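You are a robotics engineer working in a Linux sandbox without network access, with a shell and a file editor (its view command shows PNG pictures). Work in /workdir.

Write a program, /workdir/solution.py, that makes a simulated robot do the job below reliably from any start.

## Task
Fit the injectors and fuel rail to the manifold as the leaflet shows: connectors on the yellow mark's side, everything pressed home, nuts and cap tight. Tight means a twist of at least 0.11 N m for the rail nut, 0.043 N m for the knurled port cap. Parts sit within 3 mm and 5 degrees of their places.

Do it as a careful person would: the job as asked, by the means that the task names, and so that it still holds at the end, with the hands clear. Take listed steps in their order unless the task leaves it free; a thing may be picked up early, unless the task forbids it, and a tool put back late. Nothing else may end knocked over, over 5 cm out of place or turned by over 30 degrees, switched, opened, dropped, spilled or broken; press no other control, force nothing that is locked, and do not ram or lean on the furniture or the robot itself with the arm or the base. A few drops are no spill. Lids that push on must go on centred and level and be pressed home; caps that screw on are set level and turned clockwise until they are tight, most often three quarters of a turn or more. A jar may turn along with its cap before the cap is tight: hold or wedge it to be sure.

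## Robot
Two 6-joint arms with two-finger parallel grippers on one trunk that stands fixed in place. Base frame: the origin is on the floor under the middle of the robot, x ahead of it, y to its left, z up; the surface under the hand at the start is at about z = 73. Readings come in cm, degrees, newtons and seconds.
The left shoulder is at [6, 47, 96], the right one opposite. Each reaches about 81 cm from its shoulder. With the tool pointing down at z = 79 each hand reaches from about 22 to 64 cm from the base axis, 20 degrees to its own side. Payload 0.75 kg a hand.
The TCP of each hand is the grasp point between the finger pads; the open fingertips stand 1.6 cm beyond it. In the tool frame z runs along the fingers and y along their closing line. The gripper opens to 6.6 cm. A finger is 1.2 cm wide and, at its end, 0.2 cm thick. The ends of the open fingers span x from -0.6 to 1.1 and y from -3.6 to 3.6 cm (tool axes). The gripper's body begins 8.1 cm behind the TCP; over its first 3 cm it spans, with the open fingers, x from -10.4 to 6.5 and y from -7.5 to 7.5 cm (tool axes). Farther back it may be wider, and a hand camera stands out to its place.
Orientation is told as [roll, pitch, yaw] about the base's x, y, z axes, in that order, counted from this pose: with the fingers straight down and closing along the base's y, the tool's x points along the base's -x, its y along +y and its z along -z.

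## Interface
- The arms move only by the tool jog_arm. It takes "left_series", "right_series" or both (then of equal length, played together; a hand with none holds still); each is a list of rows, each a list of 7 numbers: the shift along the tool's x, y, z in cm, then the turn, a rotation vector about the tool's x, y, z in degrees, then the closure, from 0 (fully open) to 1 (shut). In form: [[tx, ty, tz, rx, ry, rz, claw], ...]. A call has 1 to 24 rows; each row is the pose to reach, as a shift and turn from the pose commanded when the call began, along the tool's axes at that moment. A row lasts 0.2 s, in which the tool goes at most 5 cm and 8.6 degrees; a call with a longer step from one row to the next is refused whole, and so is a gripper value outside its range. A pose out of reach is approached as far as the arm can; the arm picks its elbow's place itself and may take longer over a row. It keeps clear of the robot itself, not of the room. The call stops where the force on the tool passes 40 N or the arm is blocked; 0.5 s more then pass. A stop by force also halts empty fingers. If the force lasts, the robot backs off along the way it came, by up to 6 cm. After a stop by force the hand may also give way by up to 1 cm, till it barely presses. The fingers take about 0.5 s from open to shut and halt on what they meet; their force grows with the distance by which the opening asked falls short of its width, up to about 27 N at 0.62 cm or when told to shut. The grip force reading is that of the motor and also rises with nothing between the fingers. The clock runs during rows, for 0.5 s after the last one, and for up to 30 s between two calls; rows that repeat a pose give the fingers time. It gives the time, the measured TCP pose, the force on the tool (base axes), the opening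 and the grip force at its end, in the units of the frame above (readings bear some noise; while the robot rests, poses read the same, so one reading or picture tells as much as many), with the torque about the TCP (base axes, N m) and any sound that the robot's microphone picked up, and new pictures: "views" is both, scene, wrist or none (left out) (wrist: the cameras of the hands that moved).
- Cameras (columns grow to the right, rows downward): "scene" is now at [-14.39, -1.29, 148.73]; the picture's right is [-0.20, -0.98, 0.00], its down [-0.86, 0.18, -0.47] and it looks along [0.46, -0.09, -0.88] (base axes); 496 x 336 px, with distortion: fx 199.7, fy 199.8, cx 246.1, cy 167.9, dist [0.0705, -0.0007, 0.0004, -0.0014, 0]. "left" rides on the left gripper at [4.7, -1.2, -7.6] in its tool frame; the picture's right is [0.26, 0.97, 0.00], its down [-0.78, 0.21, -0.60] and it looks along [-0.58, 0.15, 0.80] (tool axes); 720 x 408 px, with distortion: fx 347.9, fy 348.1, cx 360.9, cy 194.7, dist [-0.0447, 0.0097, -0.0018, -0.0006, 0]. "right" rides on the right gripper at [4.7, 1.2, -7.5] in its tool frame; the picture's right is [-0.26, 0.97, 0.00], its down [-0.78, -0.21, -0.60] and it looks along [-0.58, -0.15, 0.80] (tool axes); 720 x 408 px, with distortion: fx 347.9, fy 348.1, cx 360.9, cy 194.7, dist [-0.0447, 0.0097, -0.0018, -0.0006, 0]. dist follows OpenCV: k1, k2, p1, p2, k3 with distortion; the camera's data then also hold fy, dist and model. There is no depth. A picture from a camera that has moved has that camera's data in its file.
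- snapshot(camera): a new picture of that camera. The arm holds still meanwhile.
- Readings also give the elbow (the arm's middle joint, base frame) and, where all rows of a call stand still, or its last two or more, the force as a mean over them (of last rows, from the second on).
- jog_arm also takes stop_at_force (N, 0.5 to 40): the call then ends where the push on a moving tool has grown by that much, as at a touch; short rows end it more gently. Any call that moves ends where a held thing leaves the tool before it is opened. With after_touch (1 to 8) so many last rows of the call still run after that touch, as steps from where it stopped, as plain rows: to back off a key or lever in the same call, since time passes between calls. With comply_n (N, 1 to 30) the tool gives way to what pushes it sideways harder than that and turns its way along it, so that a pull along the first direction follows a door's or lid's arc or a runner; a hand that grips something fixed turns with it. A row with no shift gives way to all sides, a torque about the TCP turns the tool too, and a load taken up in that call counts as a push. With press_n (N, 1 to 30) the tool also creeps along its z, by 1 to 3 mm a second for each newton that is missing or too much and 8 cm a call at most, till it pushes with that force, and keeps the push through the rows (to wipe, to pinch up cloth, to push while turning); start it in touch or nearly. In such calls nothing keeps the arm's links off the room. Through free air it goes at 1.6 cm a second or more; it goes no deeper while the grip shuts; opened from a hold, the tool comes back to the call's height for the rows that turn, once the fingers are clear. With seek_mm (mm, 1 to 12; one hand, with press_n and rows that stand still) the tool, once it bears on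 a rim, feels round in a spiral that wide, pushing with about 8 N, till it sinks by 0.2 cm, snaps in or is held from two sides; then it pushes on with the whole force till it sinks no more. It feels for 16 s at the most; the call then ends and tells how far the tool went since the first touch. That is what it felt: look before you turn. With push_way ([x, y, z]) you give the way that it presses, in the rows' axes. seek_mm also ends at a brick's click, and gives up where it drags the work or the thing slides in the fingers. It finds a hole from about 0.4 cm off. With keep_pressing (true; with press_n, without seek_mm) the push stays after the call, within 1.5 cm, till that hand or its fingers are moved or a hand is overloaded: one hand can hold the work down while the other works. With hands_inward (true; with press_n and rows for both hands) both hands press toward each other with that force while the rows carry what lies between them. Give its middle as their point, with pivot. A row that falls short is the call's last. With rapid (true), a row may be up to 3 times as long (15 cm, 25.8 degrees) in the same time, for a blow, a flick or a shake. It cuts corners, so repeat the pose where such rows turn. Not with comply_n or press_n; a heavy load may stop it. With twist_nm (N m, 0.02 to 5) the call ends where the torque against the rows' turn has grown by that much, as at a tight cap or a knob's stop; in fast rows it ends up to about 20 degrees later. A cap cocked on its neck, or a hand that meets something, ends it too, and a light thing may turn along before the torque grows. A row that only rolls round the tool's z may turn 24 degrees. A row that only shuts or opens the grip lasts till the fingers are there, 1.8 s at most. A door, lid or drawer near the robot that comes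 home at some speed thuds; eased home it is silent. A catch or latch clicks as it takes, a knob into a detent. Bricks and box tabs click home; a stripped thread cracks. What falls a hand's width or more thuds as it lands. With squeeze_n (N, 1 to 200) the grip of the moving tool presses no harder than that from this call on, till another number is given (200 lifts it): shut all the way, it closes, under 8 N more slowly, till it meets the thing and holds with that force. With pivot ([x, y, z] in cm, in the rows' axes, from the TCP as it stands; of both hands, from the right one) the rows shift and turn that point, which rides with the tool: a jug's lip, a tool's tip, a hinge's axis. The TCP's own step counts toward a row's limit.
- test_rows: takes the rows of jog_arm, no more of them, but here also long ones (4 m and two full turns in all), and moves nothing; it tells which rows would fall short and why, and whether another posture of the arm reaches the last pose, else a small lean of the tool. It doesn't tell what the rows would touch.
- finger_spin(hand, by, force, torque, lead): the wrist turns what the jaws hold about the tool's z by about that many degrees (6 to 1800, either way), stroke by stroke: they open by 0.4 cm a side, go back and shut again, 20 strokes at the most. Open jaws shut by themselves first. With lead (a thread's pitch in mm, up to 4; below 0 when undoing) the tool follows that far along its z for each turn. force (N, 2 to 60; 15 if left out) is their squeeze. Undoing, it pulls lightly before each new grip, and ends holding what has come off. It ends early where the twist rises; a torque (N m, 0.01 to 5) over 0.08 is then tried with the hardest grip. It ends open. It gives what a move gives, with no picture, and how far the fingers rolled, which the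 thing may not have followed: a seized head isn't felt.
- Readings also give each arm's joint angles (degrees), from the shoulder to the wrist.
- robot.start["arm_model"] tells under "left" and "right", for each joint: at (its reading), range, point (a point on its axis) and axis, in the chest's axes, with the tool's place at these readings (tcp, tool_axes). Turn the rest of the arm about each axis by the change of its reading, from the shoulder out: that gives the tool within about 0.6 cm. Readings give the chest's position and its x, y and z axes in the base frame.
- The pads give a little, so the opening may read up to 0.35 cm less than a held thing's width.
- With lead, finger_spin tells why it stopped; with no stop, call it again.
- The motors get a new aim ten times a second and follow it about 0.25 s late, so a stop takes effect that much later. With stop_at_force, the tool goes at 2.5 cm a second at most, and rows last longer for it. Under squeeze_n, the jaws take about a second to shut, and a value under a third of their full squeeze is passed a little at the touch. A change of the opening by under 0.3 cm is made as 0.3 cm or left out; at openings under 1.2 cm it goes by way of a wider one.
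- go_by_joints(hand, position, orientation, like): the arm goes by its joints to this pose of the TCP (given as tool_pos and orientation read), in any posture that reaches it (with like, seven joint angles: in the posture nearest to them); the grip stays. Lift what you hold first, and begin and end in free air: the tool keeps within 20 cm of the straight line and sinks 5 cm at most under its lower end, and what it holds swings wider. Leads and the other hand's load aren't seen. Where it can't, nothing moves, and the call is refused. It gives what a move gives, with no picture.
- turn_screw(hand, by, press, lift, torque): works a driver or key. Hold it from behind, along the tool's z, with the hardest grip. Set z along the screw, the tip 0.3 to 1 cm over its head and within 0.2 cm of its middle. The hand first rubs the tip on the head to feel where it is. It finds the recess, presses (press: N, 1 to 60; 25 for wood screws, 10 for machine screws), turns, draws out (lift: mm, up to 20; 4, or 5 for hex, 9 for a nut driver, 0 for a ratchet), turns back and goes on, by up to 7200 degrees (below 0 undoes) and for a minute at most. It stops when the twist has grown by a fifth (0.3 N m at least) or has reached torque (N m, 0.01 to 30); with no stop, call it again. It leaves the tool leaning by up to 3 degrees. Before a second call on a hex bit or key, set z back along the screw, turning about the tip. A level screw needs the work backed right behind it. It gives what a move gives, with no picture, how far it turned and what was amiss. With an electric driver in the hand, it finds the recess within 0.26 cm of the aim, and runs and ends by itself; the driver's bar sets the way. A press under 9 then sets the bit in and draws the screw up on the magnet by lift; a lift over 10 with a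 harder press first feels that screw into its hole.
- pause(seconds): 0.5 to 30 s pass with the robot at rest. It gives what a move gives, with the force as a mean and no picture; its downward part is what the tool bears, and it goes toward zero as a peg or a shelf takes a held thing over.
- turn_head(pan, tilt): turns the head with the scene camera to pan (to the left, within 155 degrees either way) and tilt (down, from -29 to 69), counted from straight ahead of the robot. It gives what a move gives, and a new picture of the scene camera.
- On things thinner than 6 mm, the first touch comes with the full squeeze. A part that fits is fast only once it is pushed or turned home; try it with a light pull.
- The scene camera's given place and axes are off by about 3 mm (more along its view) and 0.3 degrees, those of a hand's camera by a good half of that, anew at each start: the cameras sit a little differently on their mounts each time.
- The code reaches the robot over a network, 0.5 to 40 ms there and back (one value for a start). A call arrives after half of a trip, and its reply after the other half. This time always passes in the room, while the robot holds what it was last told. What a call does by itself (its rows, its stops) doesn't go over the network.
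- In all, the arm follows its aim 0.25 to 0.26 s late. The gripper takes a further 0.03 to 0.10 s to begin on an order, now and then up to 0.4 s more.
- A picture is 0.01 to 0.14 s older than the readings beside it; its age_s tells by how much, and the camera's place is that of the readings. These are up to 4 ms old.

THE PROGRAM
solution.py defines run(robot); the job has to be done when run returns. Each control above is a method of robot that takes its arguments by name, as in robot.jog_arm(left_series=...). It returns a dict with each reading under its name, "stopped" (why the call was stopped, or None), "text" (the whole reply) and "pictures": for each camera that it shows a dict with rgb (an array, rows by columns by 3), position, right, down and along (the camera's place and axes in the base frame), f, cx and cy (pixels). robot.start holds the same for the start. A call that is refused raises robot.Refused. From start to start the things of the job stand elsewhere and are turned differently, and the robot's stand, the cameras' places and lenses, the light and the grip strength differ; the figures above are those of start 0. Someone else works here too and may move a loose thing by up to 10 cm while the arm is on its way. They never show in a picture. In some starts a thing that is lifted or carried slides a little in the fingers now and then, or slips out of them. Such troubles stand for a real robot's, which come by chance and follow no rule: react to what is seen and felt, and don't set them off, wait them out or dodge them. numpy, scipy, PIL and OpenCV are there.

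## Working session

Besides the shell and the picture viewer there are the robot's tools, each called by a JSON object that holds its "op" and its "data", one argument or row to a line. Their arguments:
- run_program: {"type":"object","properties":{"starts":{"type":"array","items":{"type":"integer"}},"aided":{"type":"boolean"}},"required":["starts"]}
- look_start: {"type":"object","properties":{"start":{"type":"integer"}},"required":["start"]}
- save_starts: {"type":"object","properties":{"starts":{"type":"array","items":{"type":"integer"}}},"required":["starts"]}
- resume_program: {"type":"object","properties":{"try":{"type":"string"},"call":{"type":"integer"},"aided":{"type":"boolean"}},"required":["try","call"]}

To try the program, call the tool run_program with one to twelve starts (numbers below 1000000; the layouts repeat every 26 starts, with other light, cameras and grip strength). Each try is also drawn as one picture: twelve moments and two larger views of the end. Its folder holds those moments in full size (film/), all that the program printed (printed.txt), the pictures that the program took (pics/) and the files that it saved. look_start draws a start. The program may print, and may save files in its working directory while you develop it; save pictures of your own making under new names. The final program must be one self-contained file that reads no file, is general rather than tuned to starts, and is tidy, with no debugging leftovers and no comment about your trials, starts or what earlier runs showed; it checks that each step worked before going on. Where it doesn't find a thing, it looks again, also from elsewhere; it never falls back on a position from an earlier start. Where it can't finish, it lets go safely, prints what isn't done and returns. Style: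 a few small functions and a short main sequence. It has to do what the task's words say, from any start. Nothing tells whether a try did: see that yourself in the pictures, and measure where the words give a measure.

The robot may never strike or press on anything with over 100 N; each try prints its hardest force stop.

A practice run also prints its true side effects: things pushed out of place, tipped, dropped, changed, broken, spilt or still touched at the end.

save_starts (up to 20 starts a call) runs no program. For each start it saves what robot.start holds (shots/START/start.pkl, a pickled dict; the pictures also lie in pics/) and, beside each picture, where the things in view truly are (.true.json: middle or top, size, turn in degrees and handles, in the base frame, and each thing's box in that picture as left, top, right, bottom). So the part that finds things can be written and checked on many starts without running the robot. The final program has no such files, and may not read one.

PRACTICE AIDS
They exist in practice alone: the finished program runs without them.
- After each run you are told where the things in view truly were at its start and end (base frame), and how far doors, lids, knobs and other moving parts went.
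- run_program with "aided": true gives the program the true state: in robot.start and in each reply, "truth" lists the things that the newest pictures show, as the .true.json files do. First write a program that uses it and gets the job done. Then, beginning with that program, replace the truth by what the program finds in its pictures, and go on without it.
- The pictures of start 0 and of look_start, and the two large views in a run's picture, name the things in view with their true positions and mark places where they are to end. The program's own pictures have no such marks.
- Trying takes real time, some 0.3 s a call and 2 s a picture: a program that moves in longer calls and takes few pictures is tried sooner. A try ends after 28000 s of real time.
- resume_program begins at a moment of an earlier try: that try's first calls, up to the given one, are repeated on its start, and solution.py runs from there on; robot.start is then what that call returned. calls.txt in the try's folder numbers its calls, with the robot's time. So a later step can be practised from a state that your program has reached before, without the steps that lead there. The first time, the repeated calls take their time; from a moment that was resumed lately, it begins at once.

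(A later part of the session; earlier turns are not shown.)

```bash
cd /workdir && cat src/h_* src/i_*
```

```text
# ---------------------------------------------------------------- taking, carrying and setting down

def close_on(arm, thing, T, width, within=0.1):
    """Come down to a tool pose and shut the fingers on a thing that is about this wide."""
    if apart(arm.pose[:2, 3], T[:2, 3]) > 2.5 * within:
        arm.settle(lifted(0.6, T), 0.3)
    arm.settle(T, within)
    arm.fingers(0, thing.kind.squeeze)
    if not -0.7 < arm.width - width < 0.65:
        note("width", arm.width, width)
        raise Trouble(f"the fingers missed the {thing.kind.name}")


def pick_up(bench, thing, move):
    """Take a loose thing, aiming by close pictures, and lift it."""
    arm = bench.use(move.arm)
    thing.pose, views = move.source, []
    arm.travel(thing.pose @ move.grip @ at(0, 0, -5), move.width + SLACK)
    for near in (at(0, 0, -1.5), EYE):
        views.append(arm.snap())
        T, match = fit_edges(views, thing.shape, thing.pose, (1, 0.15), blockers=bench.others(thing))
        score = colour_scores(views, thing.shape, T[None], exact=True)[0]
        note("hover", match, score, T[:3, 3] - thing.pose[:3, 3], rotation_of(T @ inv(thing.pose)))
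        if match < 0.4 or score < 0.2:
            raise Trouble(f"the {thing.kind.name} is no longer where it was")
        thing.pose = T
        arm.slide(lifted(0.6, thing.pose @ move.grip @ near))
    close_on(arm, thing, thing.pose @ move.grip, move.width)
    off = inv(move.grip) @ inv(thing.pose) @ arm.pose
    note("shut", arm.width, arm.reply[arm.side + "_grip_force"], off[:3, 3], rotation_of(off))
    arm.held, arm.grip = thing, move.grip @ at(off[:3, 3] * (1, 0, 1)) @ ry(rotation_of(off)[1])
    arm.slide(lifted(3, arm.pose))
    sense_grip(arm, arm.snap())


def sense_grip(arm, view):
    """Correct how the thing sits in the fingers, where it may have slid."""
    thing, shape = arm.held, arm.held.shape
    if abs(arm.grip[2, 1]) > 0.2:       # pinched askew, only to be put down again
        return
    frame = at(carry(arm.grip, (PAD_X, 0, 1.3))) @ rz(yaw_of(arm.grip @ rz(90)) - 90)
    view.pose = inv(frame) @ arm.grip @ arm.mount
    rock = 4 if thing.kind in (INJECTOR, REGULATOR) else 1
    slip = np.array((rock, 10, 1 if thing.kind.is_round else 6, 0.35, 0.06, 0.35))
    slid = twist(RANDOM.normal(size=(5, 300, 6)) * np.linspace(0, 1.6, 300)[:, None] * slip) @ inv(frame)
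    starts = [inv(frame), search([view], shape, slid[0], slip / 2, -99)[0]]
    starts += [poses[edge_scores(view, shape, poses).argmax()] for poses in slid]

    def refined(T):
        T, match = fit_edges([view], shape, T, (rock, 3, 2, 0.12, 0.05, 0.12), np.zeros(3), reaches=(7, 4, 3))
        change = np.r_[rotation_of(T @ frame), (T @ frame)[:3, 3]]
        return T, match + 0.4 * colour_scores([view], shape, T[None], True)[0] - 0.06 * np.linalg.norm(change / slip)

    T, score = max(map(refined, starts), key=score_of)
    note("in hand" if np.abs(rotation_of(T @ frame)).max() < 6 and apart((T @ frame)[:3, 3], 0) < 0.3 else "SLID", score, (T @ frame)[:3, 3], rotation_of(T @ frame))
    arm.grip = inv(frame @ T) @ arm.grip
    thing.pose, view.pose = arm.pose @ inv(arm.grip), arm.pose @ arm.mount
    note("   in hand", round(tilt_of(thing.pose)), tell(thing))


def sense_shift(bench, view, kind, place):
    """How far what bears this kind of thing is seen from where the arm's readings put it, about this place."""
    base = bench.all(RAIL if kind in (REGULATOR, CAP) else MANIFOLD)[0]
    T, match = fit_edges([view], base.shape, base.pose, (0.3, 0.15), place, bench.others(base))
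    shift = T @ inv(base.pose)
    note("manifold", match, carry(shift, place) - place, rotation_of(shift))
    return shift if match > 0.35 else EYE


def let_go(arm):
    if arm.is_shut:
        arm.held = None
        arm.fingers(arm.opening + SLACK + 0.1)
        arm.slide(lifted(3, arm.pose))


def lay(arm, target):
    """Put the held thing down on the table, and let it come to rest between the fingers."""
    arm.travel(lifted(3, target @ arm.grip))
    sense_grip(arm, arm.snap())
    arm.settle(lifted(0.6, target @ arm.grip), 0.2)
    arm.nudge(-0.4 * UP, -0.7 * UP)
    arm.held.pose, arm.held = target, None
    for wider in (0.6, 0, 1.8):
        arm.fingers(min(arm.opening + wider, WIDE))
    arm.slide(lifted(3, arm.pose))


def free_hand(bench):
    arm = bench.busy
    if arm.held and not arm.held.fitted:
        lay(arm, plan_aside(bench, arm))
    let_go(arm)


def fetch(bench, kind, seat, **wishes):
    """Get a loose thing of this kind into a hand that can bring it to the seat."""
    for _ in range(5):
        bench.work = bench.seek(kind, seat[:3, 3])
        move = plan(bench, bench.work, seat, **wishes)
        pick_up(bench, bench.work, move)
        if move.is_last:
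            return move
        lay(move.arm, move.target)
    raise Trouble(f"the {kind.name} could not be got into a useful grip")


def hover(bench, move, entry, heights, aside=(0, 0, 0)):
    """Bring the held thing over its seat, which it meets at the height entry; gives the seat as it is seen."""
    arm, thing = move.arm, move.arm.held
    for height in heights:
        view = arm.snap()
        sense_grip(arm, view)
        T = (move.target @ arm.grip)[None]
        if arm.margin(T) < -3 or arm.room(T, skip=[thing]) < -0.55:
            raise Trouble(f"the {thing.kind.name} has slid too far in the fingers")
        target = sense_shift(bench, view, thing.kind, move.target[:3, 3] + entry * UP) @ move.target
        arm.settle(lifted(entry + height, at(aside) @ target @ arm.grip), 0.2 if height > 0.6 else 0.07)
    return target


def insert(bench, step, seat):
    """Fetch a part and lower it into its seat."""
    move = fetch(bench, step.kind, seat)
    arm, thing, drift = move.arm, move.arm.held, np.zeros(3)
    arm.travel(lifted(step.entry + 3, move.target @ arm.grip))
    for attempt in range(5):
        target = hover(bench, move, step.entry, (1.0, 0.3)[attempt > 0:], -drift)
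        for drop in (min(step.entry - step.depth + 0.35, 1.25), 0.5):
            arm.nudge(*np.outer(np.linspace(0, drop, 7)[1:], -UP))
            sense_grip(arm, arm.snap())
            left = thing.middle - carry(target, thing.shape.middle)
            note("lowered", left, arm.force)
            if not step.caught < left[2] < step.entry - 0.2:
                break
        if left[2] < step.caught and np.hypot(*left[:2]) < min(0.5 * step.entry, 0.5):
            thing.fitted = True
            if left[2] > step.depth + 0.25:
                arm.slide(lifted(step.depth - left[2], arm.pose), 0.5)
            return
        drift = np.clip(drift + 0.4 * left * (1, 1, 0), -0.15, 0.15)
        arm.slide(lifted(step.entry + 0.6 - left[2], arm.pose))
    raise Trouble(f"the {step.kind.name} does not go into its seat")


def start_thread(bench, step, seat):
    """Fetch a part, set it on its thread and turn it till it holds against a light pull."""
    move = fetch(bench, step.kind, seat, stroke=60)
    arm, thing = move.arm, move.arm.held
    arm.travel(lifted(step.entry + 3, move.target @ arm.grip))
    for attempt in range(5):
        target = hover(bench, move, step.entry, (1.2, 0.5)[attempt > 0:])
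        arm.nudge(*np.outer(np.linspace(0.2, 1.6, 8), -UP))
        arm.swing(target[:3, 3], -60, -0.2)
        height = arm.pose[2, 3]
        note("set down", (thing.pose - target)[:3, 3], arm.force)
        arm.slide(lifted(0.7, arm.pose), 0.3)
        note("pulled", arm.pose[2, 3] - height, arm.force)
        if arm.pose[2, 3] < height + 0.3:
            thing.fitted = True
            arm.slide(lifted(height - arm.pose[2, 3], arm.pose))
            let_go(arm)
            thing.pose = lifted(step.depth, seat)
            return
        arm.slide(lifted(1, arm.pose))
        arm.swing(target[:3, 3], 60)
    raise Trouble(f"the {step.kind.name} does not catch its thread")


# ---------------------------------------------------------------- pressing and turning what is on its seat

PRESSING = np.array([ry(-lean) @ DOWN @ rz(roll) @ at(-PAD_X - 0.45 * np.cos(np.radians(roll)), 0, -TIP_Z)
                     for lean in (8, 16, 24, 32, 40) for roll in (0, 180)])
FIRM = 27       # newtons, for a push fit


def check_seat(bench, step, thing, seat):
    """Look whether a part is on its seat, and how it stands there."""
    kind, others = step.kind, bench.others(thing)
    let_go(bench.busy)
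    views = bench.look(carry(seat, kind.shape.bounds[1] * UP), 15 + 0.3 * kind.size, thing)
    for view in views:
        view.pose = inv(sense_shift(bench, view, kind, seat[:3, 3])) @ view.pose
    lean = 12 if kind is SEAL else 1.5
    height, yaw, tilt = RANDOM.uniform(0, (step.depth, 360 * (kind is not RAIL), 2 * lean), (200, 3)).T
    poses = lifted(height + step.entry, seat) @ rz(yaw) @ rx(tilt) @ at(0, 0, -step.entry)
    shares = share_of(kind.colour, views, [view.free for view in views], carry(poses, kind.patch[:100]))
    T, match = max((fit_edges(views, kind.shape, T, (lean, lean, 4, 0.05, 0.05, 0.1), carry(T, step.entry * UP), others)
                    for T in [seat, *poses[np.argsort(-shares)[:7]]]), key=score_of)
    thing.fitted = shares.max() > 0.3 and match > (0.42 if kind in (SEAL, RAIL) else 0.54)
    thing.pose = T if thing.fitted else thing.pose
    note("check seat", kind.name, thing.fitted, len(views), shares.max(), match, (T - seat)[:3, 3], round(tilt_of(T)), yaw_of(inv(seat) @ T), tell(thing))
    if not thing.fitted:
        raise Trouble(f"the {kind.name} is not on its seat")


def reach_over(bench, thing, move):
    """Bring the open hand over a thing on its seat; gives the thing's pose as it is seen."""
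    arm = bench.use(move.arm)
    arm.travel(lifted(3, thing.pose @ move.grip), move.width + SLACK)
    return sense_shift(bench, arm.snap(), thing.kind, thing.middle) @ thing.pose


def press_top(bench, thing, point, opening, force):
    """Press on a point on top of a thing with the corners of the fingertips, and feel that it is down."""
    poses = at(point) @ SPINS[:, None] @ PRESSING
    costs = np.array([arm.effort(poses, opening, [thing]) + 0.3 * (arm is not bench.busy)
                      + 0.003 * np.abs(arm.joints(poses) - arm.q).max(-1) for arm in bench.arms])
    if np.isinf(costs.min()):
        raise Trouble(f"no hand has room to press on the {thing.kind.name}")
    a, k, g = np.unravel_index(costs.argmin(), costs.shape)
    arm, T = bench.use(bench.arms[a]), poses[k, g]
    arm.travel(lifted(2.5, T), opening + 2)
    T = sense_shift(bench, arm.snap(), thing.kind, point) @ T
    note("before press", tell(thing))
    arm.fingers(opening)
    arm.settle(lifted(0.8, T))
    arm.nudge(-0.2 * UP, -0.4 * UP)
    height = arm.push(carry(arm.pose @ inv(T), point), force, 0.6) - T[2, 3]
    note("pressed", height, "tilt", 180 - tilt_of(T))
    arm.slide(lifted(2.5, T))
    if not -0.6 < height < 0.3:
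        raise Trouble(f"the {thing.kind.name} is not down on its seat")


def press_seal(bench, step, seal, seat):
    """Push the seal in while the fingers keep it level, then press it home."""
    if bench.busy.held:
        bench.busy.fingers(0, 12)
        bench.busy.push(seal.middle, 14, 0.4)
    let_go(bench.busy)
    seal.pose = seat
    press_top(bench, seal, carry(seat, (0, 0, 1.1)), 1.1, FIRM - 5)


def press_rail(bench, step, rail, seat):
    if bench.busy.held:
        bench.busy.push(carry(bench.busy.pose, (PAD_X, 0, 1)), FIRM - 4, 0.6)
    let_go(bench.busy)
    rail.pose = seat
    for y in sorted((-11, 11), key=lambda y: -y * bench.busy.sign):
        press_top(bench, rail, carry(seat, (0, y, RAIL_TOP)), 0.6, FIRM)


def regrip(bench, thing, pose, angle=0):
    """Take a new hold of a thing that stands loose on its seat; tells how much of the angle that hold can turn."""
    let_go(bench.busy)
    thing.pose = lifted(0.1, pose)
    move, part = plan_stroke(bench, thing, angle)
    seen = reach_over(bench, thing, move)
    close_on(move.arm, thing, seen @ move.grip, move.width)
    move.arm.held, move.arm.grip, thing.pose = thing, inv(seen) @ move.arm.pose, seen
    return part


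def snap_in(bench, step, thing, seat):
    """Push a part down till it is heard to snap home."""
    if not bench.busy.held:
        regrip(bench, thing, seat)
    for extra in (0, 2, 4):
        bench.busy.push(thing.pose[:3, 3], FIRM + extra, 0.7)
        if any("snap" in sound for sound in bench.sounds):
            return
    raise Trouble(f"the {thing.kind.name} does not snap home")


def press_injector(bench, step, injector, seat):
    """Turn the injector till its connector is seen to face the yellow mark's side, then push it home."""
    angle, is_close = yaw_of(inv(injector.pose) @ seat), False
    for _ in range(10):
        if abs(angle) < 8:
            check_seat(bench, step, injector, seat)
            angle = yaw_of(inv(injector.pose) @ seat)
            is_close = abs(angle) < 8
        part = regrip(bench, injector, seat @ rz(-angle), angle)
        arm, start, turned = bench.busy, bench.busy.pose, 0
        for _ in range(3):
            if abs(part - turned) > (1 if is_close else 5):
                arm.swing(injector.pose[:3, 3], part - turned)
                turned = yaw_of(arm.pose @ inv(start))
        angle -= turned
        note("to turn", angle)
        if is_close:
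            return snap_in(bench, step, injector, seat)
    raise Trouble("the injector does not turn to the yellow mark's side")


def screw_down(bench, step, thing, seat, pitch, torque):
    """Turn a part clockwise, stroke by stroke, till it has withstood this torque three times running."""
    move, angle = plan_stroke(bench, thing, -120)
    arm, way, resisted = move.arm, (thing.pose - seat)[2, 3], 0
    home = lifted(-way, reach_over(bench, thing, move))
    while resisted < (3 if way < 0.1 else 8):
        if way < -5 * pitch:
            raise Trouble(f"the {thing.kind.name} does not get tight")
        T = lifted(max(way, 0), home @ move.grip)
        close_on(arm, thing, T, move.width, 0.2)
        start = arm.pose
        log = [feel(arm, start, home)]  # dbg
        arm.swing(home[:3, 3], angle, twist_nm=0.03 + torque / 3)
        log += [feel(arm, start, home)]  # dbg
        resisted = resisted + 1 if arm.reply["stopped"] else 0
        if resisted and yaw_of(arm.pose @ inv(start)) > angle + 15:
            arm.swing(home[:3, 3], -20, twist_nm=torque)
            log += [feel(arm, start, home)]  # dbg
        way += pitch * yaw_of(arm.pose @ inv(start)) / 360
        arm.fingers(move.width + SLACK)
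        note("stroke", way, *log)
        arm.swing(home[:3, 3], -yaw_of(arm.pose @ inv(T)), 0.6)
    if way > 0.2:
        raise Trouble(f"the {thing.kind.name} binds before it is down")


# ---------------------------------------------------------------- the steps of the leaflet

@dataclass
class Step:
    kind: Kind
    seats: np.ndarray       # in the manifold's frame
    entry: float            # the height over the seat at which the part meets it
    caught: float           # the height below which it has surely found its way in
    depth: float            # the height to which it goes without force
    place: Callable
    fasten: Callable = None


RAIL_SEAT = at(0, 0, [8.8])
STEPS = (
    Step(SEAL, lifted(3.77, PORTS), 0.56, 0.75, 0.46, insert, press_seal),
    Step(INJECTOR, lifted(3.1, PORTS), 1.75, 1.05, 0.45, insert, press_injector),
    Step(SPACER, lifted(POST_TOP, STUDS), STUD_TOP - POST_TOP, 3.8, 0.3, insert),
    Step(RAIL, RAIL_SEAT, 1.65, 1.1, 0.4, insert, press_rail),
    Step(NUT, RAIL_SEAT @ lifted(RAIL_TOP, STUDS), 1.15, 1.0, 0.66, start_thread,
         partial(screw_down, pitch=0.125, torque=0.13)),
    Step(REGULATOR, RAIL_SEAT @ at(0, -RAIL_END, RAIL_TOP), 1.3, 0.85, 0.5, insert, snap_in),
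    Step(CAP, RAIL_SEAT @ at(0, RAIL_END, 3.7), 1.0, 0.8, 0.3, start_thread,
         partial(screw_down, pitch=0.1, torque=0.05)),
)


def recover(bench, step, seat):
    """After trouble: empty the hand, and find out what became of the part."""
    free_hand(bench)
    if bench.work:
        bench.work.setbacks += 1
        if apart(bench.work.pose[:2, 3], seat[:2, 3]) < 2:
            with suppress(Trouble):
                check_seat(bench, step, bench.work, seat)


def fit(bench, step, seat):
    """Put a part on its seat, unless it is there already, and fasten it."""
    if not (bench.work and bench.work.fitted):
        bench.sounds.clear()
        step.place(bench, step, seat)
    if step.fasten:
        step.fasten(bench, step, bench.work, seat)
    check_seat(bench, step, bench.work, seat)
    bench.work.pose = seat
    note("DONE", step.kind.name, tell(bench.work))


def clear_the_way(bench, step, seat):
    """Move those parts for a late step that the fitted rail would put out of reach."""
    rail = Thing(RAIL, bench.manifold.pose @ RAIL_SEAT[0], True)
    for thing in bench.all(step.kind):
        if thing is bench.work or is_cramped(bench.arms, thing, rail):
            bench.work = thing
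            thing = bench.work = bench.seek(step.kind, thing.middle)
        if is_cramped(bench.arms, thing, rail):
            move = plan(bench, thing, seat, by_table=True)
            pick_up(bench, thing, move)
            lay(move.arm, move.target)


def persist(bench, action, step, seat):
    """Carry out an action, picking up again after trouble; tells whether it worked."""
    bench.work = None
    for attempt in range(7):
        try:
            if attempt:
                recover(bench, step, seat)
            action(bench, step, seat)
            return True
        except (Trouble, bench.robot.Refused) as trouble:
            print(f"Trouble: {trouble}")
            note("TROUBLE", trouble)
    return False


def assemble(bench):
    bench.survey()
    for step in STEPS[4:]:
        persist(bench, clear_the_way, step, bench.manifold.pose @ step.seats[0])
    for step in STEPS:
        for seat in sorted(bench.manifold.pose @ step.seats, key=lambda T: abs(T[1, 3])):
            if not persist(bench, fit, step, seat):
                return
            yield step.kind.name


def run(robot):
    bench, undone = Bench(robot), [step.kind.name for step in STEPS for _ in step.seats]
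    try:
        for name in assemble(bench):
            undone.remove(name)
        free_hand(bench)
        bench.busy.park()
    except (Trouble, robot.Refused) as trouble:
        print(f"Trouble: {trouble}")
    print("Not fitted: " + ", ".join(undone) if undone else "All parts are fitted.")
```

```bash
cd /workdir && cat dev/go.sh dev/build.py dev/ed.py dev/n.sh && cat dev/devtail.py | head -150; ls runs | tail -20; df -h /workdir | tail -1
```

```text
#!/bin/bash
# go.sh [run call [steps]]
cd /workdir; python3 dev/build.py dev/devtail.py
if [ -n "$3" ]; then echo "STATE['steps']=$3" >> solution.py; fi
python3 -m py_compile solution.py; python3 -m pyflakes solution.py 2>/dev/null | grep -v "redefinition\|imported but"
if [ -n "$1" ]; then ls /workdir/runs/$1*/ck_$2.pkl | tee dev/resume.txt; fi
import glob,sys
src=''.join(open(f).read() for f in sorted(glob.glob('/workdir/src/[a-y]_*.py')))
for f in sys.argv[1:]: src+=open(f).read()
open('/workdir/solution.py','w').write(src)
import glob
def sub(old,new,count=1):
    hits=[f for f in glob.glob('/workdir/src/*.py') if old in open(f).read()]
    assert len(hits)==1,(old[:70],hits)
    s=open(hits[0]).read();assert count==0 or s.count(old)==count,(old[:70],s.count(old))
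    open(hits[0],'w').write(s.replace(old,new))
def func(start,new):
    """replace the def/class that begins with this text"""
    hits=[f for f in glob.glob('/workdir/src/*.py') if start in open(f).read()]
    assert len(hits)==1,(start,hits)
    L=open(hits[0]).read().split('\n');i=next(k for k,l in enumerate(L) if start in l)
    ind=len(L[i])-len(L[i].lstrip());j=i+1
    while j<len(L) and (not L[j].strip() or len(L[j])-len(L[j].lstrip())>ind): j+=1
    while not L[j-1].strip(): j-=1
    if not new.strip():
        while j<len(L) and not L[j].strip(): j+=1
    open(hits[0],'w').write('\n'.join(L[:i]+(new.strip('\n').split('\n') if new.strip() else [])+L[j:]))
#!/bin/bash
# n.sh run from to [pattern]
awk -v a=$2 -v b=$3 '{c=substr($1,2)+0; if(c>=a&&c<=b) print}' /workdir/runs/$1/notes.txt | grep -v "] settle\|] manifold" | grep -E "${4:-.}" | cut -c1-210


import pickle, time, traceback, os, json
np.set_printoptions(precision=2, suppress=True, linewidth=200)
cv2.setNumThreads(1)
CALLS, CROPS, TRUTH, STATE = [0], [], [], dict(pages=0)
NOTES, OUT = open('notes.txt', 'w'), open('out.pkl', 'wb')
def note(*a):
    a = [round(float(x), 2) if isinstance(x, (float, np.floating)) else x for x in a]
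    NOTES.write(' '.join(map(str, [f"[{CALLS[0]}]", *a])) + '\n'); NOTES.flush()
class Spy:
    def __init__(s, robot): s._r = robot; s.start = robot.start; s.Refused = robot.Refused
    def __getattr__(s, name):
        f = getattr(s._r, name)
        def call(**kw):
            try: rep = f(**kw)
            finally: CALLS[0] += 1
            extra = [l for l in rep['text'].split('\n') if not l.startswith(('left_', 'right_', 'chest', 'head', 'clock', 'truth', 'taken')) and 'joints allow' not in l and 'stops so far' not in l]
            pickle.dump(('log', (CALLS[0], name, kw, {k: v for k, v in rep.items() if k not in ('pictures', 'text') and (k != 'truth' or name == 'snapshot')}, extra)), OUT)
            if (extra or rep.get('stopped')) and 'torque grew' not in str(rep.get('stopped')): note('   !', name, ' | '.join(extra).replace('the commanded pose is now the measured one', '')[:300])
            if 'truth' in rep: TRUTH[:] = rep['truth']
            if CALLS[0] > STATE.get('limit', 2600): raise SystemError('call limit')
            return rep
        return call
def tell(thing):
    c = carry(thing.pose, thing.shape.corners); c = (c.min(0) + c.max(0)) / 2
    ts = [t for t in TRUTH if t['name'].endswith(thing.kind.name)]
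    if not ts: return ''
    t = min(ts, key=lambda t: apart(t['centre'], c))
    return f"| true {t['centre'][:2]} z {t['foot_top_z']} tilt {t['tilt']} yaw {t['yaw']:.0f} mine-true {(c - t['centre']).round(1)}"
def peek(arm, thing):
    if not TRUTH: return ''
    arm.snap(); return tell(thing)
def feel(arm, start, home):
    r = arm.reply; D = arm.pose @ inv(start)
    return f"({yaw_of(D):.0f} w{arm.width:.2f} M{np.array(r[arm.side + '_wrist_torque'])[2]:.2f} d{apart(carry(D, home[:3, 3])[:2], home[:2, 3]):.2f}{'*' if r['stopped'] else ''})"
def crop(v, P, cm, items, label, size=200):
    u = v.project(np.array(P, float)[None])[0]; scale = size / 2 / (cm * v.focus[0] / apart(P, v.eye))
    M = np.array([[scale, 0, size / 2 - scale * u[0]], [0, scale, size / 2 - scale * u[1]]])
    im = cv2.warpAffine(v.rgb, M, (size, size), flags=cv2.INTER_CUBIC)
    for shape, T, blockers in items:
        for p in v.outline(shape, T, blockers)[1]:
            cv2.circle(im, tuple((16 * (M @ np.r_[p, 1])).astype(int)), 8, (255, 0, 255), -1, cv2.LINE_AA, 4)
    cv2.putText(im, f'{CALLS[0]} {label}', (2, 11), 0, 0.4, (255, 255, 0), 1, cv2.LINE_AA)
    return im
def keep_crop(view, thing, label):
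    CROPS.append(crop(view, thing.middle, min(0.6 * thing.kind.size + 0.8, 9), [(thing.shape, thing.pose, ())], label))
    if len(CROPS) == 45: flush_crops()
def flush_crops():
    if CROPS:
        ims = CROPS + [0 * CROPS[0]] * (-len(CROPS) % 9)
        cv2.imwrite(f"fits{STATE['pages']}.jpg", np.vstack([np.hstack(ims[i:i + 9]) for i in range(0, len(ims), 9)])[..., ::-1], [1, 90])
        STATE['pages'] += 1; CROPS.clear()
_sense_grip = sense_grip
def sense_grip(arm, view):
    r = _sense_grip(arm, view); keep_crop(view, arm.held, 'hand'); return r
_snap = Arm.snap
def snap(self):
    v = _snap(self)
    d = {k: x for k, x in v.__dict__.items() if k not in ('smooth', 'colours')}
    d.update(call=CALLS[0], tool=self.pose, mount=self.mount, width=self.width, side=self.side, grip=self.grip, held=self.held and self.held.kind.name,
             things=[(t.kind.name, t.pose, t.fitted) for t in self.things], truth=list(TRUTH))
    d['rgb'] = cv2.imencode('.jpg', d['rgb'][..., ::-1], [cv2.IMWRITE_JPEG_QUALITY, 93, cv2.IMWRITE_JPEG_SAMPLING_FACTOR, cv2.IMWRITE_JPEG_SAMPLING_FACTOR_444])[1]; d['free'] = cv2.imencode('.png', d['free'])[1]
    pickle.dump(('view', d), OUT); OUT.flush()
    return v
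Arm.snap = snap
KINDS = {k.name: k for k in LOOSE + (MANIFOLD, LEAFLET, base_plate().kind)}
def checkpoint(b, label, **extra):
    things = b.things + [b.work] * (b.work is not None and b.work not in b.things)
    st = dict(call=CALLS[0], things=[dict(t.__dict__, kind=t.kind.name) for t in things], n=len(b.things), busy=b.busy and b.busy.side, extra=extra, sounds=b.sounds, table=b.table,
              work=b.work and things.index(b.work), random=RANDOM.bit_generator.state, count=STATE['count'],
              arms=[dict({k: v for k, v in a.__dict__.items() if k not in ('robot', 'things', 'held', 'reply', 'sounds')}, held=a.held and b.things.index(a.held)) for a in b.arms])
    pickle.dump(st, open(f'ck_{CALLS[0]}.pkl', 'wb')); note('CHECKPOINT', label, 'cpu', round(time.process_time()))
def restore(b, robot):
    st = pickle.load(open(open('/workdir/dev/resume.txt').read().strip(), 'rb')); CALLS[0] = st['call']
    b.robot = robot; b.table = st.get('table', st['things'][1]['pose'][:2, 3] + np.array([(-21, -59), (45, 59)])); things = []; b.sounds = st['sounds']; RANDOM.bit_generator.state = st['random']
    for d in st['things']:
        t = Thing(KINDS[d['kind']], d['pose']); t.__dict__.update(d, kind=t.kind); things.append(t)
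    b.arms, b.things, b.work = [], things[:st['n']], st['work'] and things[st['work']]
    for d in st['arms']:
        a = Arm.__new__(Arm); a.__dict__.update(d); a.robot, a.things, a.sounds = robot, b.things, b.sounds
        a.held = d['held'] and b.things[d['held']]; a.read(robot.start); b.arms.append(a)
    b.busy = next((a for a in b.arms if a.side == st['busy']), None)
    STATE.update(skip=st['count'], work=b.work, trouble=st['extra'].get('trouble'))
_persist, _recover, _run = persist, recover, run
def recover(b, step, seat):
    checkpoint(b, 'trouble', trouble=True); _recover(b, step, seat)
def persist(b, action, step, seat):
    STATE['count'] = STATE.get('count', 0) + 1
    if STATE['count'] < STATE.get('skip', 0): return True
    if STATE['count'] >= STATE.get('skip', 0) + STATE.get('steps', 99): raise SystemError('enough')
    def act(b, step, seat):
        if STATE.pop('trouble', None): b.work = STATE['work']; raise Trouble('resumed')
        action(b, step, seat)
    if not STATE.get('trouble') and (action is fit or STATE['count'] == 1): checkpoint(b, 'before ' + step.kind.name)
    return _persist(b, act, step, seat)
def run(robot):
    robot = Spy(robot)
    try:
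        if robot.start['clock'] > 0:
            Bench.__init__, Bench.survey = restore, lambda b: None
        _run(robot)
    except Exception:
        note(traceback.format_exc()[-1500:]); print(traceback.format_exc()[-300:])
    flush_crops(); OUT.flush()
    note('cpu', time.process_time())
032_start15
032_start17
032_start18
032_start2
032_start22
032_start24
032_start4
032_start5
032_start8
032_start9
033_start3
033_start7
034_start10
034_start11
034_start14
034_start17
034_start20
034_start5
034_start8
034_start9
/dev/vda        252G  6.0G   76G   8% /
```

```bash
cd /workdir && for r in runs/034_*; do echo == $r; grep -n "TROUBLE" $r/notes.txt | cut -c1-170 | head -20; done
```

```text
== runs/034_start10
431:[1095] TROUBLE the right arm was stopped: stopped in row 2 (right hand): the force on the tool passed its limit at 40 N (the readings are from after the stop); the co
434:[1096] TROUBLE the nut slipped from the fingers
622:[1565] TROUBLE the fingers missed the cap
== runs/034_start11
17:[167] TROUBLE the seal is no longer where it was
402:[1011] TROUBLE the right arm was stopped: stopped in row 4 (right hand): the force on the tool passed its limit at 49 N (the readings are from after the stop); the co
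414:[1152] TROUBLE no loose rail was found
420:[1240] TROUBLE no loose rail was found
435:[1374] TROUBLE no loose rail was found
441:[1463] TROUBLE no loose rail was found
447:[1554] TROUBLE no loose rail was found
457:[1576] TROUBLE the rail is not down on its seat
== runs/034_start14
382:[1076] TROUBLE the rail slipped from the fingers
393:[1097] TROUBLE the rail slipped from the fingers
402:[1225] TROUBLE no loose rail was found
413:[1352] TROUBLE the rail is no longer where it was
427:[1505] TROUBLE the rail is no longer where it was
438:[1560] TROUBLE the rail is no longer where it was
453:[1606] TROUBLE the rail has slid too far in the fingers
== runs/034_start17
== runs/034_start20
243:[671] TROUBLE the injector slipped from the fingers
584:[1460] TROUBLE the regulator slipped from the fingers
== runs/034_start5
437:[1030] TROUBLE the right arm was stopped: stopped in row 10 (right hand): the force on the tool passed its limit at 40 N (the readings are from after the stop); the c
440:[1031] TROUBLE the nut slipped from the fingers
442:[1032] TROUBLE the right arm cannot reach that far
491:[1146] TROUBLE the fingers missed the nut
561:[1314] TROUBLE the left arm cannot reach that far
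== runs/034_start8
492:[1144] TROUBLE the fingers missed the nut
== runs/034_start9
444:[1027] TROUBLE the rail does not go into its seat
```

```bash
cd /workdir && dev/n.sh 034_start10 1060 1125; echo; dev/n.sh 034_start5 1000 1060; echo; dev/n.sh 034_start5 1135 1160;  echo; dev/n.sh 034_start5 1300 1325
```

```text
[1060] inspect nut [0.49] [ 35.37 -23.02  73.08] 0.17 | true [34.3, -22.5] z [73.0, 74.0] tilt 0 yaw 2 mine-true [ 1.1 -0.5  0.1]
[1060] plan nut right direct cost 0.03 5.39 pitch 30.0 top False hold w1.50s0
[1063] hover 0.74 0.79 [ 0.11  0.02 -0.13] [ 0.21  0.38 -0.  ]
[1066] hover 0.72 0.81 [ 0.01 -0.02 -0.02] [-0.03  0.01  0.  ]
[1071] shut 1.33 27.9 [0.05 0.05 0.05] [-0.3  -0.05  0.09]
[1074] in hand 0.92 [-0.12 -0.01  0.1 ] [-0.15 -0.6   0.26]
[1074]    in hand 1 | true [34.2, -22.4] z [76.3, 77.4] tilt 1 yaw 14 mine-true [ 1.2 -0.5  0.1]
[1078] in hand 1.02 [-0.03  0.01 -0.1 ] [ 0.14  0.86 -0.02]
[1078]    in hand 2 | true [50.6, 2.9] z [88.4, 89.5] tilt 1 yaw 106 mine-true [ 1.  -0.4 -0. ]
[1082] in hand 1.03 [ 0.01  0.   -0.01] [-0.08  0.45  0.02]
[1082]    in hand 0 | true [50.6, 2.9] z [87.3, 88.3] tilt 0 yaw 106 mine-true [ 1.  -0.4 -0. ]
[1087] UNSETTLED [0.3  0.12 0.16 0.13 0.21]
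[1089] set down [0.09 0.07 0.64] [-15.8 -23.7  -0.6]
[1090] pulled 0.5 [-18.  -28.1 -15.4]
[1094] SLID 0.92 [ 0.1   0.01 -0.4 ] [0.13 0.53 0.96]
[1094]    in hand 2 | true [50.7, 3.0] z [85.8, 86.8] tilt 0 yaw 105 mine-true [ 0.9 -0.6  0. ]
[1095]    ! jog_arm stopped in row 2 (right hand): the force on the tool passed its limit at 40 N (the readings are from after the stop); 
[1095] TROUBLE the right arm was stopped: stopped in row 2 (right hand): the force on the tool passed its limit at 40 N (the readings are from after the stop); the commanded pose is now the measured one
[1095] CHECKPOINT trouble cpu 174
[1096]    ! jog_arm stopped in row 3 (right hand): the held thing left the tool; 
[1096] TROUBLE the nut slipped from the fingers
[1096] CHECKPOINT trouble cpu 174
[1104] check seat nut True 2 0.8 0.71 [ 0.03 -0.01  0.64] 2 91.81 | true [50.7, 3.0] z [85.8, 86.8] tilt 0 yaw 105 mine-true [ 1.  -0.5 -0. ]
[1104] plan stroke left 0.59 37.5 8
[1117] stroke 0.59 (0 w1.31 M-0.06 d0.00) (-120 w1.31 M0.23 d0.05)
[1122] stroke 0.55 (-0 w1.31 M-0.16 d0.00) (-120 w1.31 M0.10 d0.05)

[1003] inspect nut [0.41] [ 63.04 -22.76  72.98] 0.19 | true [62.7, -23.1] z [73.0, 74.0] tilt 0 yaw -167 mine-true [ 0.3  0.3 -0. ]
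[1003] plan nut right direct cost 0.27 5.46 pitch 30.0 top False hold w1.50s0
[1007] hover 0.68 0.8 [ 0.03 -0.02 -0.03] [-0.16  0.64 -0.  ]
[1010] hover 0.64 0.81 [-0.    0.02 -0.01] [-0.13  0.37  0.  ]
[1013] shut 1.33 24.0 [-0.05 -0.05  0.05] [-0.06 -0.29 -0.03]
[1016] in hand 0.97 [ 0.   -0.    0.04] [ 0.05 -0.24  0.  ]
[1016]    in hand 1 | true [62.6, -23.1] z [75.9, 77.0] tilt 0 yaw -172 mine-true [0.4 0.4 0.1]
[1019] in hand 0.97 [-0.02  0.    0.01] [-0.05 -0.07 -0.  ]
[1019]    in hand 1 | true [60.5, -8.0] z [89.2, 90.2] tilt 1 yaw -149 mine-true [ 0.5  0.3 -0.1]
[1023] in hand 0.9 [-0.01  0.01  0.01] [ 0.2 -0.2  0. ]
[1023]    in hand 0 | true [60.7, -8.2] z [87.2, 88.3] tilt 1 yaw -149 mine-true [0.5 0.4 0. ]
[1029] set down [ 0.09 -0.01  0.69] [-16.6 -15.8   1.2]
[1030]    ! jog_arm stopped in row 10 (right hand): the force on the tool passed its limit at 40 N (the readings are from after the stop); 
[1030] TROUBLE the right arm was stopped: stopped in row 10 (right hand): the force on the tool passed its limit at 40 N (the readings are from after the stop); the commanded pose is now the measured one
[1030] CHECKPOINT trouble cpu 175
[1031]    ! jog_arm stopped in row 3 (right hand): the held thing left the tool; 
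[1031] TROUBLE the nut slipped from the fingers
[1031] CHECKPOINT trouble cpu 175
[1032] TROUBLE the right arm cannot reach that far
[1032] CHECKPOINT trouble cpu 175
[1038] check seat nut True 2 0.8 0.67 [0.08 0.02 0.57] 2 -59.76 | true [60.7, -8.0] z [85.7, 86.7] tilt 0 yaw 153 mine-true [ 0.5  0.3 -0. ]
[1038] plan stroke right 0.31 37.5 5
[1046] stroke 0.55 (-0 w1.44 M0.09 d0.00) (-75 w1.33 M0.09 d0.13)
[1051] stroke 0.52 (-0 w1.44 M-0.01 d0.00) (-75 w1.33 M0.09 d0.12)
[1056] stroke 0.5 (-0 w1.44 M-0.17 d0.00) (-75 w1.33 M0.11 d0.11)

[1137] stroke 0.08 (-0 w1.44 M-0.05 d0.00) (-75 w1.33 M0.06 d0.14)
[1142] stroke 0.05 (0 w1.44 M-0.19 d0.00) (-75 w1.33 M0.07 d0.12)
[1145] UNSETTLED [-11.5    0.02]
[1146] width 0.53 1.5
[1146] TROUBLE the fingers missed the nut
[1146] CHECKPOINT trouble cpu 176
[1154] check seat nut True 2 0.81 0.66 [0.05 0.02 0.16] 2 0.04 | true [60.7, -8.0] z [85.3, 86.3] tilt 0 yaw 26 mine-true [ 0.5  0.3 -0. ]
[1154] plan stroke right 0.33 37.5 5

[1301] hover 0.73 0.82 [ 0.02  0.16 -0.06] [ 0.09  0.71 -0.  ]
[1304] hover 0.69 0.83 [-0.01  0.03  0.01] [ 0.11  0.31 -0.  ]
[1308] shut 1.52 24.1 [ 0.   -0.1  -0.03] [ 0.24 -0.09 -0.02]
[1311] in hand 0.94 [-0.05  0.    0.04] [ 0.07 -0.37  0.03]
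[1311]    in hand 1 | true [38.3, 0.2] z [76.0, 77.0] tilt 0 yaw -139 mine-true [0.4 0.5 0.1]
[1314] in hand 0.9 [-0.1  -0.01  0.09] [ 0.01 -3.21 -0.01]
[1314]    in hand 2 | true [60.6, 8.0] z [88.7, 89.7] tilt 1 yaw -123 mine-true [0.5 0.3 0.1]
[1314] TROUBLE the left arm cannot reach that far
[1314] CHECKPOINT trouble cpu 183
[1317] in hand 0.95 [ 0.01 -0.01 -0.02] [0.03 1.67 0.01]
[1317]    in hand 1 | true [47.4, 9.3] z [75.7, 76.8] tilt 3 yaw -129 mine-true [0.4 0.5 0.2]
```

```bash
cd /workdir && grep -n "passed its limit" runs/034_*/notes.txt | grep -v TROUBLE | cut -c1-200; echo; dev/n.sh 034_start9 960 1075
```

```text
runs/034_start10/notes.txt:430:[1095]    ! jog_arm stopped in row 2 (right hand): the force on the tool passed its limit at 40 N (the readings are from after the stop); 
runs/034_start11/notes.txt:401:[1011]    ! jog_arm heard: pop | stopped in row 4 (right hand): the force on the tool passed its limit at 49 N (the readings are from after the stop); 
runs/034_start14/notes.txt:228:[659]    ! jog_arm heard: snap | stopped in row 3 (right hand): the force on the tool passed its limit at 40 N (the readings are from after the stop); 
runs/034_start14/notes.txt:454:[1607]    ! jog_arm stopped in row 5 (right hand): the force on the tool passed its limit at 40 N (the readings are from after the stop); 
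runs/034_start17/notes.txt:395:[927]    ! jog_arm stopped in row 3 (right hand): the force on the tool passed its limit at 40 N (the readings are from after the stop); 
runs/034_start5/notes.txt:411:[989]    ! jog_arm stopped in row 3 (left hand): the force on the tool passed its limit at 41 N (the readings are from after the stop); 
runs/034_start5/notes.txt:436:[1030]    ! jog_arm stopped in row 10 (right hand): the force on the tool passed its limit at 40 N (the readings are from after the stop); 
runs/034_start9/notes.txt:477:[1112]    ! jog_arm stopped in row 3 (right hand): the force on the tool passed its limit at 40 N (the readings are from after the stop); 

[963] inspect rail [0.42] [ 40.31 -12.31  73.01] 0.07 | true [42.4, -10.8] z [73.0, 77.7] tilt 0 yaw -90 mine-true [ 0.  -0.6  0. ]
[963] plan rail right direct cost 0.0 0.34 pitch 22.5 top True hold w2.20s0
[967] hover 0.67 0.81 [-0.06 -0.11  0.  ] [-0.19  0.73 -0.05]
[970] hover 0.68 0.78 [ 0.   -0.07 -0.03] [ 0.06  0.06 -0.03]
[974] shut 2.14 32.0 [-0.04 -0.07  0.09] [-0.    0.34 -0.1 ]
[977] in hand 0.94 [-0.13 -0.01  0.01] [-0.75  0.3   0.  ]
[977]    in hand 2 | true [42.2, -10.7] z [75.7, 80.5] tilt 0 yaw -90 mine-true [ 0.  -0.8 -0. ]
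[980] in hand 0.86 [-0.02  0.    0.01] [ 0.04  0.27 -0.07]
[980]    in hand 0 | true [58.8, -8.5] z [86.3, 91.3] tilt 1 yaw -90 mine-true [ 0.  -0.4 -0.1]
[984] in hand 0.84 [0.01 0.   0.01] [-0.    0.18 -0.05]
[984]    in hand 0 | true [58.5, -8.0] z [84.3, 89.3] tilt 1 yaw -90 mine-true [-0.  -0.6  0. ]
[992] in hand 0.82 [-0.01 -0.01  0.01] [ 0.27  0.22 -0.83]
[992]    in hand 1 | true [58.8, -8.1] z [83.5, 88.5] tilt 3 yaw -90 mine-true [ 0.  -0.5 -0.2]
[992] lowered [0.2  0.12 1.71] [-8.3 -5.8  9. ]
[995] in hand 0.83 [-0.   -0.   -0.01] [ 0.   -0.02 -0.01]
[995]    in hand 1 | true [58.9, -8.0] z [84.3, 89.3] tilt 3 yaw -90 mine-true [-0.  -0.4 -0.1]
[1001] in hand 0.82 [-0.04 -0.    0.03] [ 0.21  0.51 -0.26]
[1001]    in hand 1 | true [58.7, -8.1] z [83.4, 88.5] tilt 3 yaw -90 mine-true [ 0.  -0.4 -0.1]
[1001] lowered [0.14 0.18 1.69] [3.8 2.5 7.3]
[1004] in hand 0.8 [-0.01  0.01 -0.02] [-0.26 -0.43  0.26]
[1004]    in hand 1 | true [58.7, -8.0] z [84.5, 89.5] tilt 2 yaw -90 mine-true [-0.  -0.4 -0.1]
[1010] in hand 0.85 [0.   0.   0.01] [ 0.16  0.42 -0.21]
[1010]    in hand 1 | true [58.6, -8.2] z [83.5, 88.5] tilt 3 yaw -90 mine-true [ 0.  -0.4 -0.1]
[1010] lowered [0.08 0.09 1.71] [4.7 2.6 7.3]
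[1013] in hand 0.83 [-0. -0. -0.] [-0.1  -0.19  0.04]
[1013]    in hand 1 | true [58.7, -8.1] z [84.2, 89.3] tilt 3 yaw -90 mine-true [-0.1 -0.5 -0.1]
[1018] in hand 0.85 [0.02 0.   0.  ] [ 0.1   0.05 -0.03]
[1018]    in hand 1 | true [58.6, -8.2] z [83.4, 88.5] tilt 3 yaw -90 mine-true [-0.  -0.5 -0.2]
[1018] lowered [-0.01 -0.02  1.71] [-13.1  -7.5   6. ]
[1021] in hand 0.85 [-0.02  0.    0.01] [-0.01  0.08 -0.03]
[1021]    in hand 1 | true [58.5, -8.3] z [83.5, 88.6] tilt 3 yaw -90 mine-true [-0.  -0.4 -0. ]
[1026] in hand 0.8 [-0.   -0.02 -0.01] [ 0.32 -0.04 -0.13]
[1026]    in hand 2 | true [58.7, -8.2] z [83.4, 88.5] tilt 4 yaw -90 mine-true [-0.  -0.4 -0.2]
[1026] lowered [0.11 0.08 1.65] [7.1 3.  9.7]
[1027] TROUBLE the rail does not go into its seat
[1027] CHECKPOINT trouble cpu 173
[1031] in hand 0.94 [-0.   -0.01 -0.02] [-0.74 -0.86  0.94]
[1031]    in hand 1 | true [47.4, -6.0] z [75.9, 81.5] tilt 3 yaw -89 mine-true [-0.1 -0.7 -0.2]
[1044] inspect rail [0.53] [45.36 -6.91 73.  ] 0.34 | true [47.5, -6.3] z [73.0, 77.7] tilt 0 yaw -90 mine-true [-0.1  0.3  0. ]
[1044] plan rail right direct cost 0.2 0.37 pitch 30.0 top True hold w2.20s0
[1047] hover 0.72 0.89 [-0.08  0.04  0.01] [0.36 2.1  0.03]
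[1050] hover 0.71 0.86 [-0.02 -0.01 -0.02] [-0.2   0.14  0.03]
[1053] shut 2.16 32.5 [0.06 0.01 0.04] [-0.17  0.01 -0.14]
[1056] in hand 1.01 [ 0.   -0.03 -0.  ] [-0.78  0.2  -0.27]
[1056]    in hand 3 | true [47.3, -6.5] z [75.3, 80.3] tilt 1 yaw -90 mine-true [-0.1  0.2 -0. ]
[1059] in hand 0.9 [0.01 0.01 0.02] [ 0.07  0.43 -0.09]
[1059]    in hand 1 | true [58.6, -9.5] z [86.0, 91.0] tilt 1 yaw -90 mine-true [ 0.   0.5 -0.1]
[1063] in hand 0.89 [-0.01  0.   -0.  ] [ 0.04 -0.1   0.02]
[1063]    in hand 0 | true [58.6, -9.0] z [84.3, 89.7] tilt 2 yaw -90 mine-true [ 0.   0.4 -0.1]
[1071] in hand 0.89 [0.   0.   0.01] [ 0.02  0.66 -0.3 ]
[1071]    in hand 1 | true [58.6, -9.1] z [82.6, 87.4] tilt 2 yaw -90 mine-true [ 0.   0.4 -0.1]
[1071] lowered [0.02 0.   0.78] [-2.3 -2.6  2.3]
```

```bash
cd /workdir && grep -h "slipped from" runs/0[23]*/notes.txt | sed 's/.*TROUBLE//' | sort | uniq -c; for r in runs/03[0-4]_*; do n=$(grep -c "slipped from" $r/notes.txt); s=$(grep -c "SLID" $r/notes.txt); p=$(grep -c "] shut" $r/notes.txt); ra=$(grep -c "plan rail" $r/notes.txt); echo "$r slip $n slid $s picks $p rail $ra"; done; dev/n.sh 034_start14 1056 1100
```

```text
      2  the injector slipped from the fingers
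      5  the nut slipped from the fingers
      2  the rail slipped from the fingers
      4  the regulator slipped from the fingers
runs/030_start13 slip 0 slid 0 picks 0 rail 0
runs/030_start15 slip 0 slid 0 picks 0 rail 0
runs/030_start16 slip 0 slid 0 picks 0 rail 0
runs/030_start18 slip 0 slid 0 picks 0 rail 0
runs/030_start19 slip 0 slid 0 picks 0 rail 0
runs/030_start2 slip 0 slid 0 picks 0 rail 0
runs/030_start21 slip 0 slid 0 picks 0 rail 0
runs/030_start23 slip 0 slid 0 picks 0 rail 0
runs/030_start24 slip 0 slid 0 picks 0 rail 0
runs/030_start25 slip 0 slid 0 picks 0 rail 0
runs/030_start6 slip 0 slid 0 picks 0 rail 0
runs/030_start9 slip 0 slid 0 picks 0 rail 0
runs/031_start18 slip 0 slid 0 picks 0 rail 0
runs/032_start1 slip 0 slid 1 picks 10 rail 0
runs/032_start13 slip 3 slid 6 picks 25 rail 1
runs/032_start15 slip 0 slid 2 picks 4 rail 0
runs/032_start17 slip 0 slid 5 picks 11 rail 0
runs/032_start18 slip 0 slid 2 picks 8 rail 0
runs/032_start2 slip 0 slid 3 picks 20 rail 1
runs/032_start22 slip 0 slid 3 picks 19 rail 1
runs/032_start24 slip 0 slid 2 picks 20 rail 1
runs/032_start4 slip 0 slid 0 picks 20 rail 1
runs/032_start5 slip 0 slid 2 picks 4 rail 0
runs/032_start8 slip 0 slid 0 picks 4 rail 0
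runs/032_start9 slip 0 slid 0 picks 4 rail 0
runs/033_start3 slip 0 slid 0 picks 8 rail 0
runs/033_start7 slip 0 slid 1 picks 7 rail 0
runs/034_start10 slip 1 slid 3 picks 18 rail 1
runs/034_start11 slip 0 slid 0 picks 15 rail 1
runs/034_start14 slip 2 slid 1 picks 16 rail 6
runs/034_start17 slip 0 slid 0 picks 17 rail 1
runs/034_start20 slip 2 slid 2 picks 24 rail 1
runs/034_start5 slip 1 slid 1 picks 24 rail 1
runs/034_start8 slip 0 slid 0 picks 20 rail 1
runs/034_start9 slip 0 slid 1 picks 22 rail 2
[1056] check seat spacer True 2 0.9 0.63 [-0.   -0.04  0.1 ] 0 0.0 | true [45.7, 13.0] z [82.0, 84.5] tilt 0 yaw -118 mine-true [0.1 0.6 0. ]
[1056] DONE spacer | true [45.7, 13.0] z [82.0, 84.5] tilt 0 yaw -118 mine-true [ 0.1  0.6 -0.1]
[1056] CHECKPOINT before rail cpu 205
[1063] inspect rail [0.56] [ 32.35 -10.4   72.98] 0.13 | true [30.1, -11.9] z [73.0, 77.7] tilt 0 yaw 90 mine-true [0.1 0.6 0. ]
[1063] plan rail right direct cost 0.03 0.46 pitch 22.5 top True hold w2.20s0
[1066] hover 0.71 0.88 [-0.01 -0.03 -0.03] [-0.27 -0.32 -0.09]
[1069] hover 0.69 0.88 [0.05 0.01 0.02] [-0.12 -0.79  0.03]
[1072] shut 2.15 26.4 [ 0.1  -0.02  0.01] [ 0.04  0.31 -0.1 ]
[1075] in hand 0.91 [ 0.08 -0.04 -0.03] [-1.83 -0.1  -0.21]
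[1075]    in hand 3 | true [29.9, -12.1] z [75.3, 80.6] tilt 1 yaw 90 mine-true [ 0.2  0.6 -0.1]
[1076]    ! jog_arm stopped in row 3 (right hand): the held thing left the tool; 
[1076] TROUBLE the rail slipped from the fingers
[1076] CHECKPOINT trouble cpu 206
[1084] inspect rail [0.52] [ 33.18 -10.56  73.04] 0.35 | true [30.8, -11.8] z [73.0, 77.7] tilt 0 yaw 86 mine-true [0.5 0.4 0.1]
[1084] plan rail right direct cost 0.61 1.51 pitch 22.5 top True hold w2.20s0
[1087] hover 0.68 0.88 [ 0.12  0.07 -0.11] [-0.2  -2.18 -0.02]
[1090] hover 0.69 0.88 [ 0.04  0.01 -0.08] [ 0.31 -0.74 -0.  ]
[1093] shut 2.18 26.0 [-0.07 -0.08 -0.05] [-0.19 -0.24  0.29]
[1096] in hand 0.94 [ 0.06 -0.05  0.08] [-1.82 -0.39  0.02]
[1096]    in hand 4 | true [30.8, -11.9] z [75.3, 80.2] tilt 1 yaw 86 mine-true [ 0.5  0.5 -0.1]
[1097]    ! jog_arm stopped in row 10 (right hand): the held thing left the tool; 
[1097] TROUBLE the rail slipped from the fingers
[1097] CHECKPOINT trouble cpu 208
```

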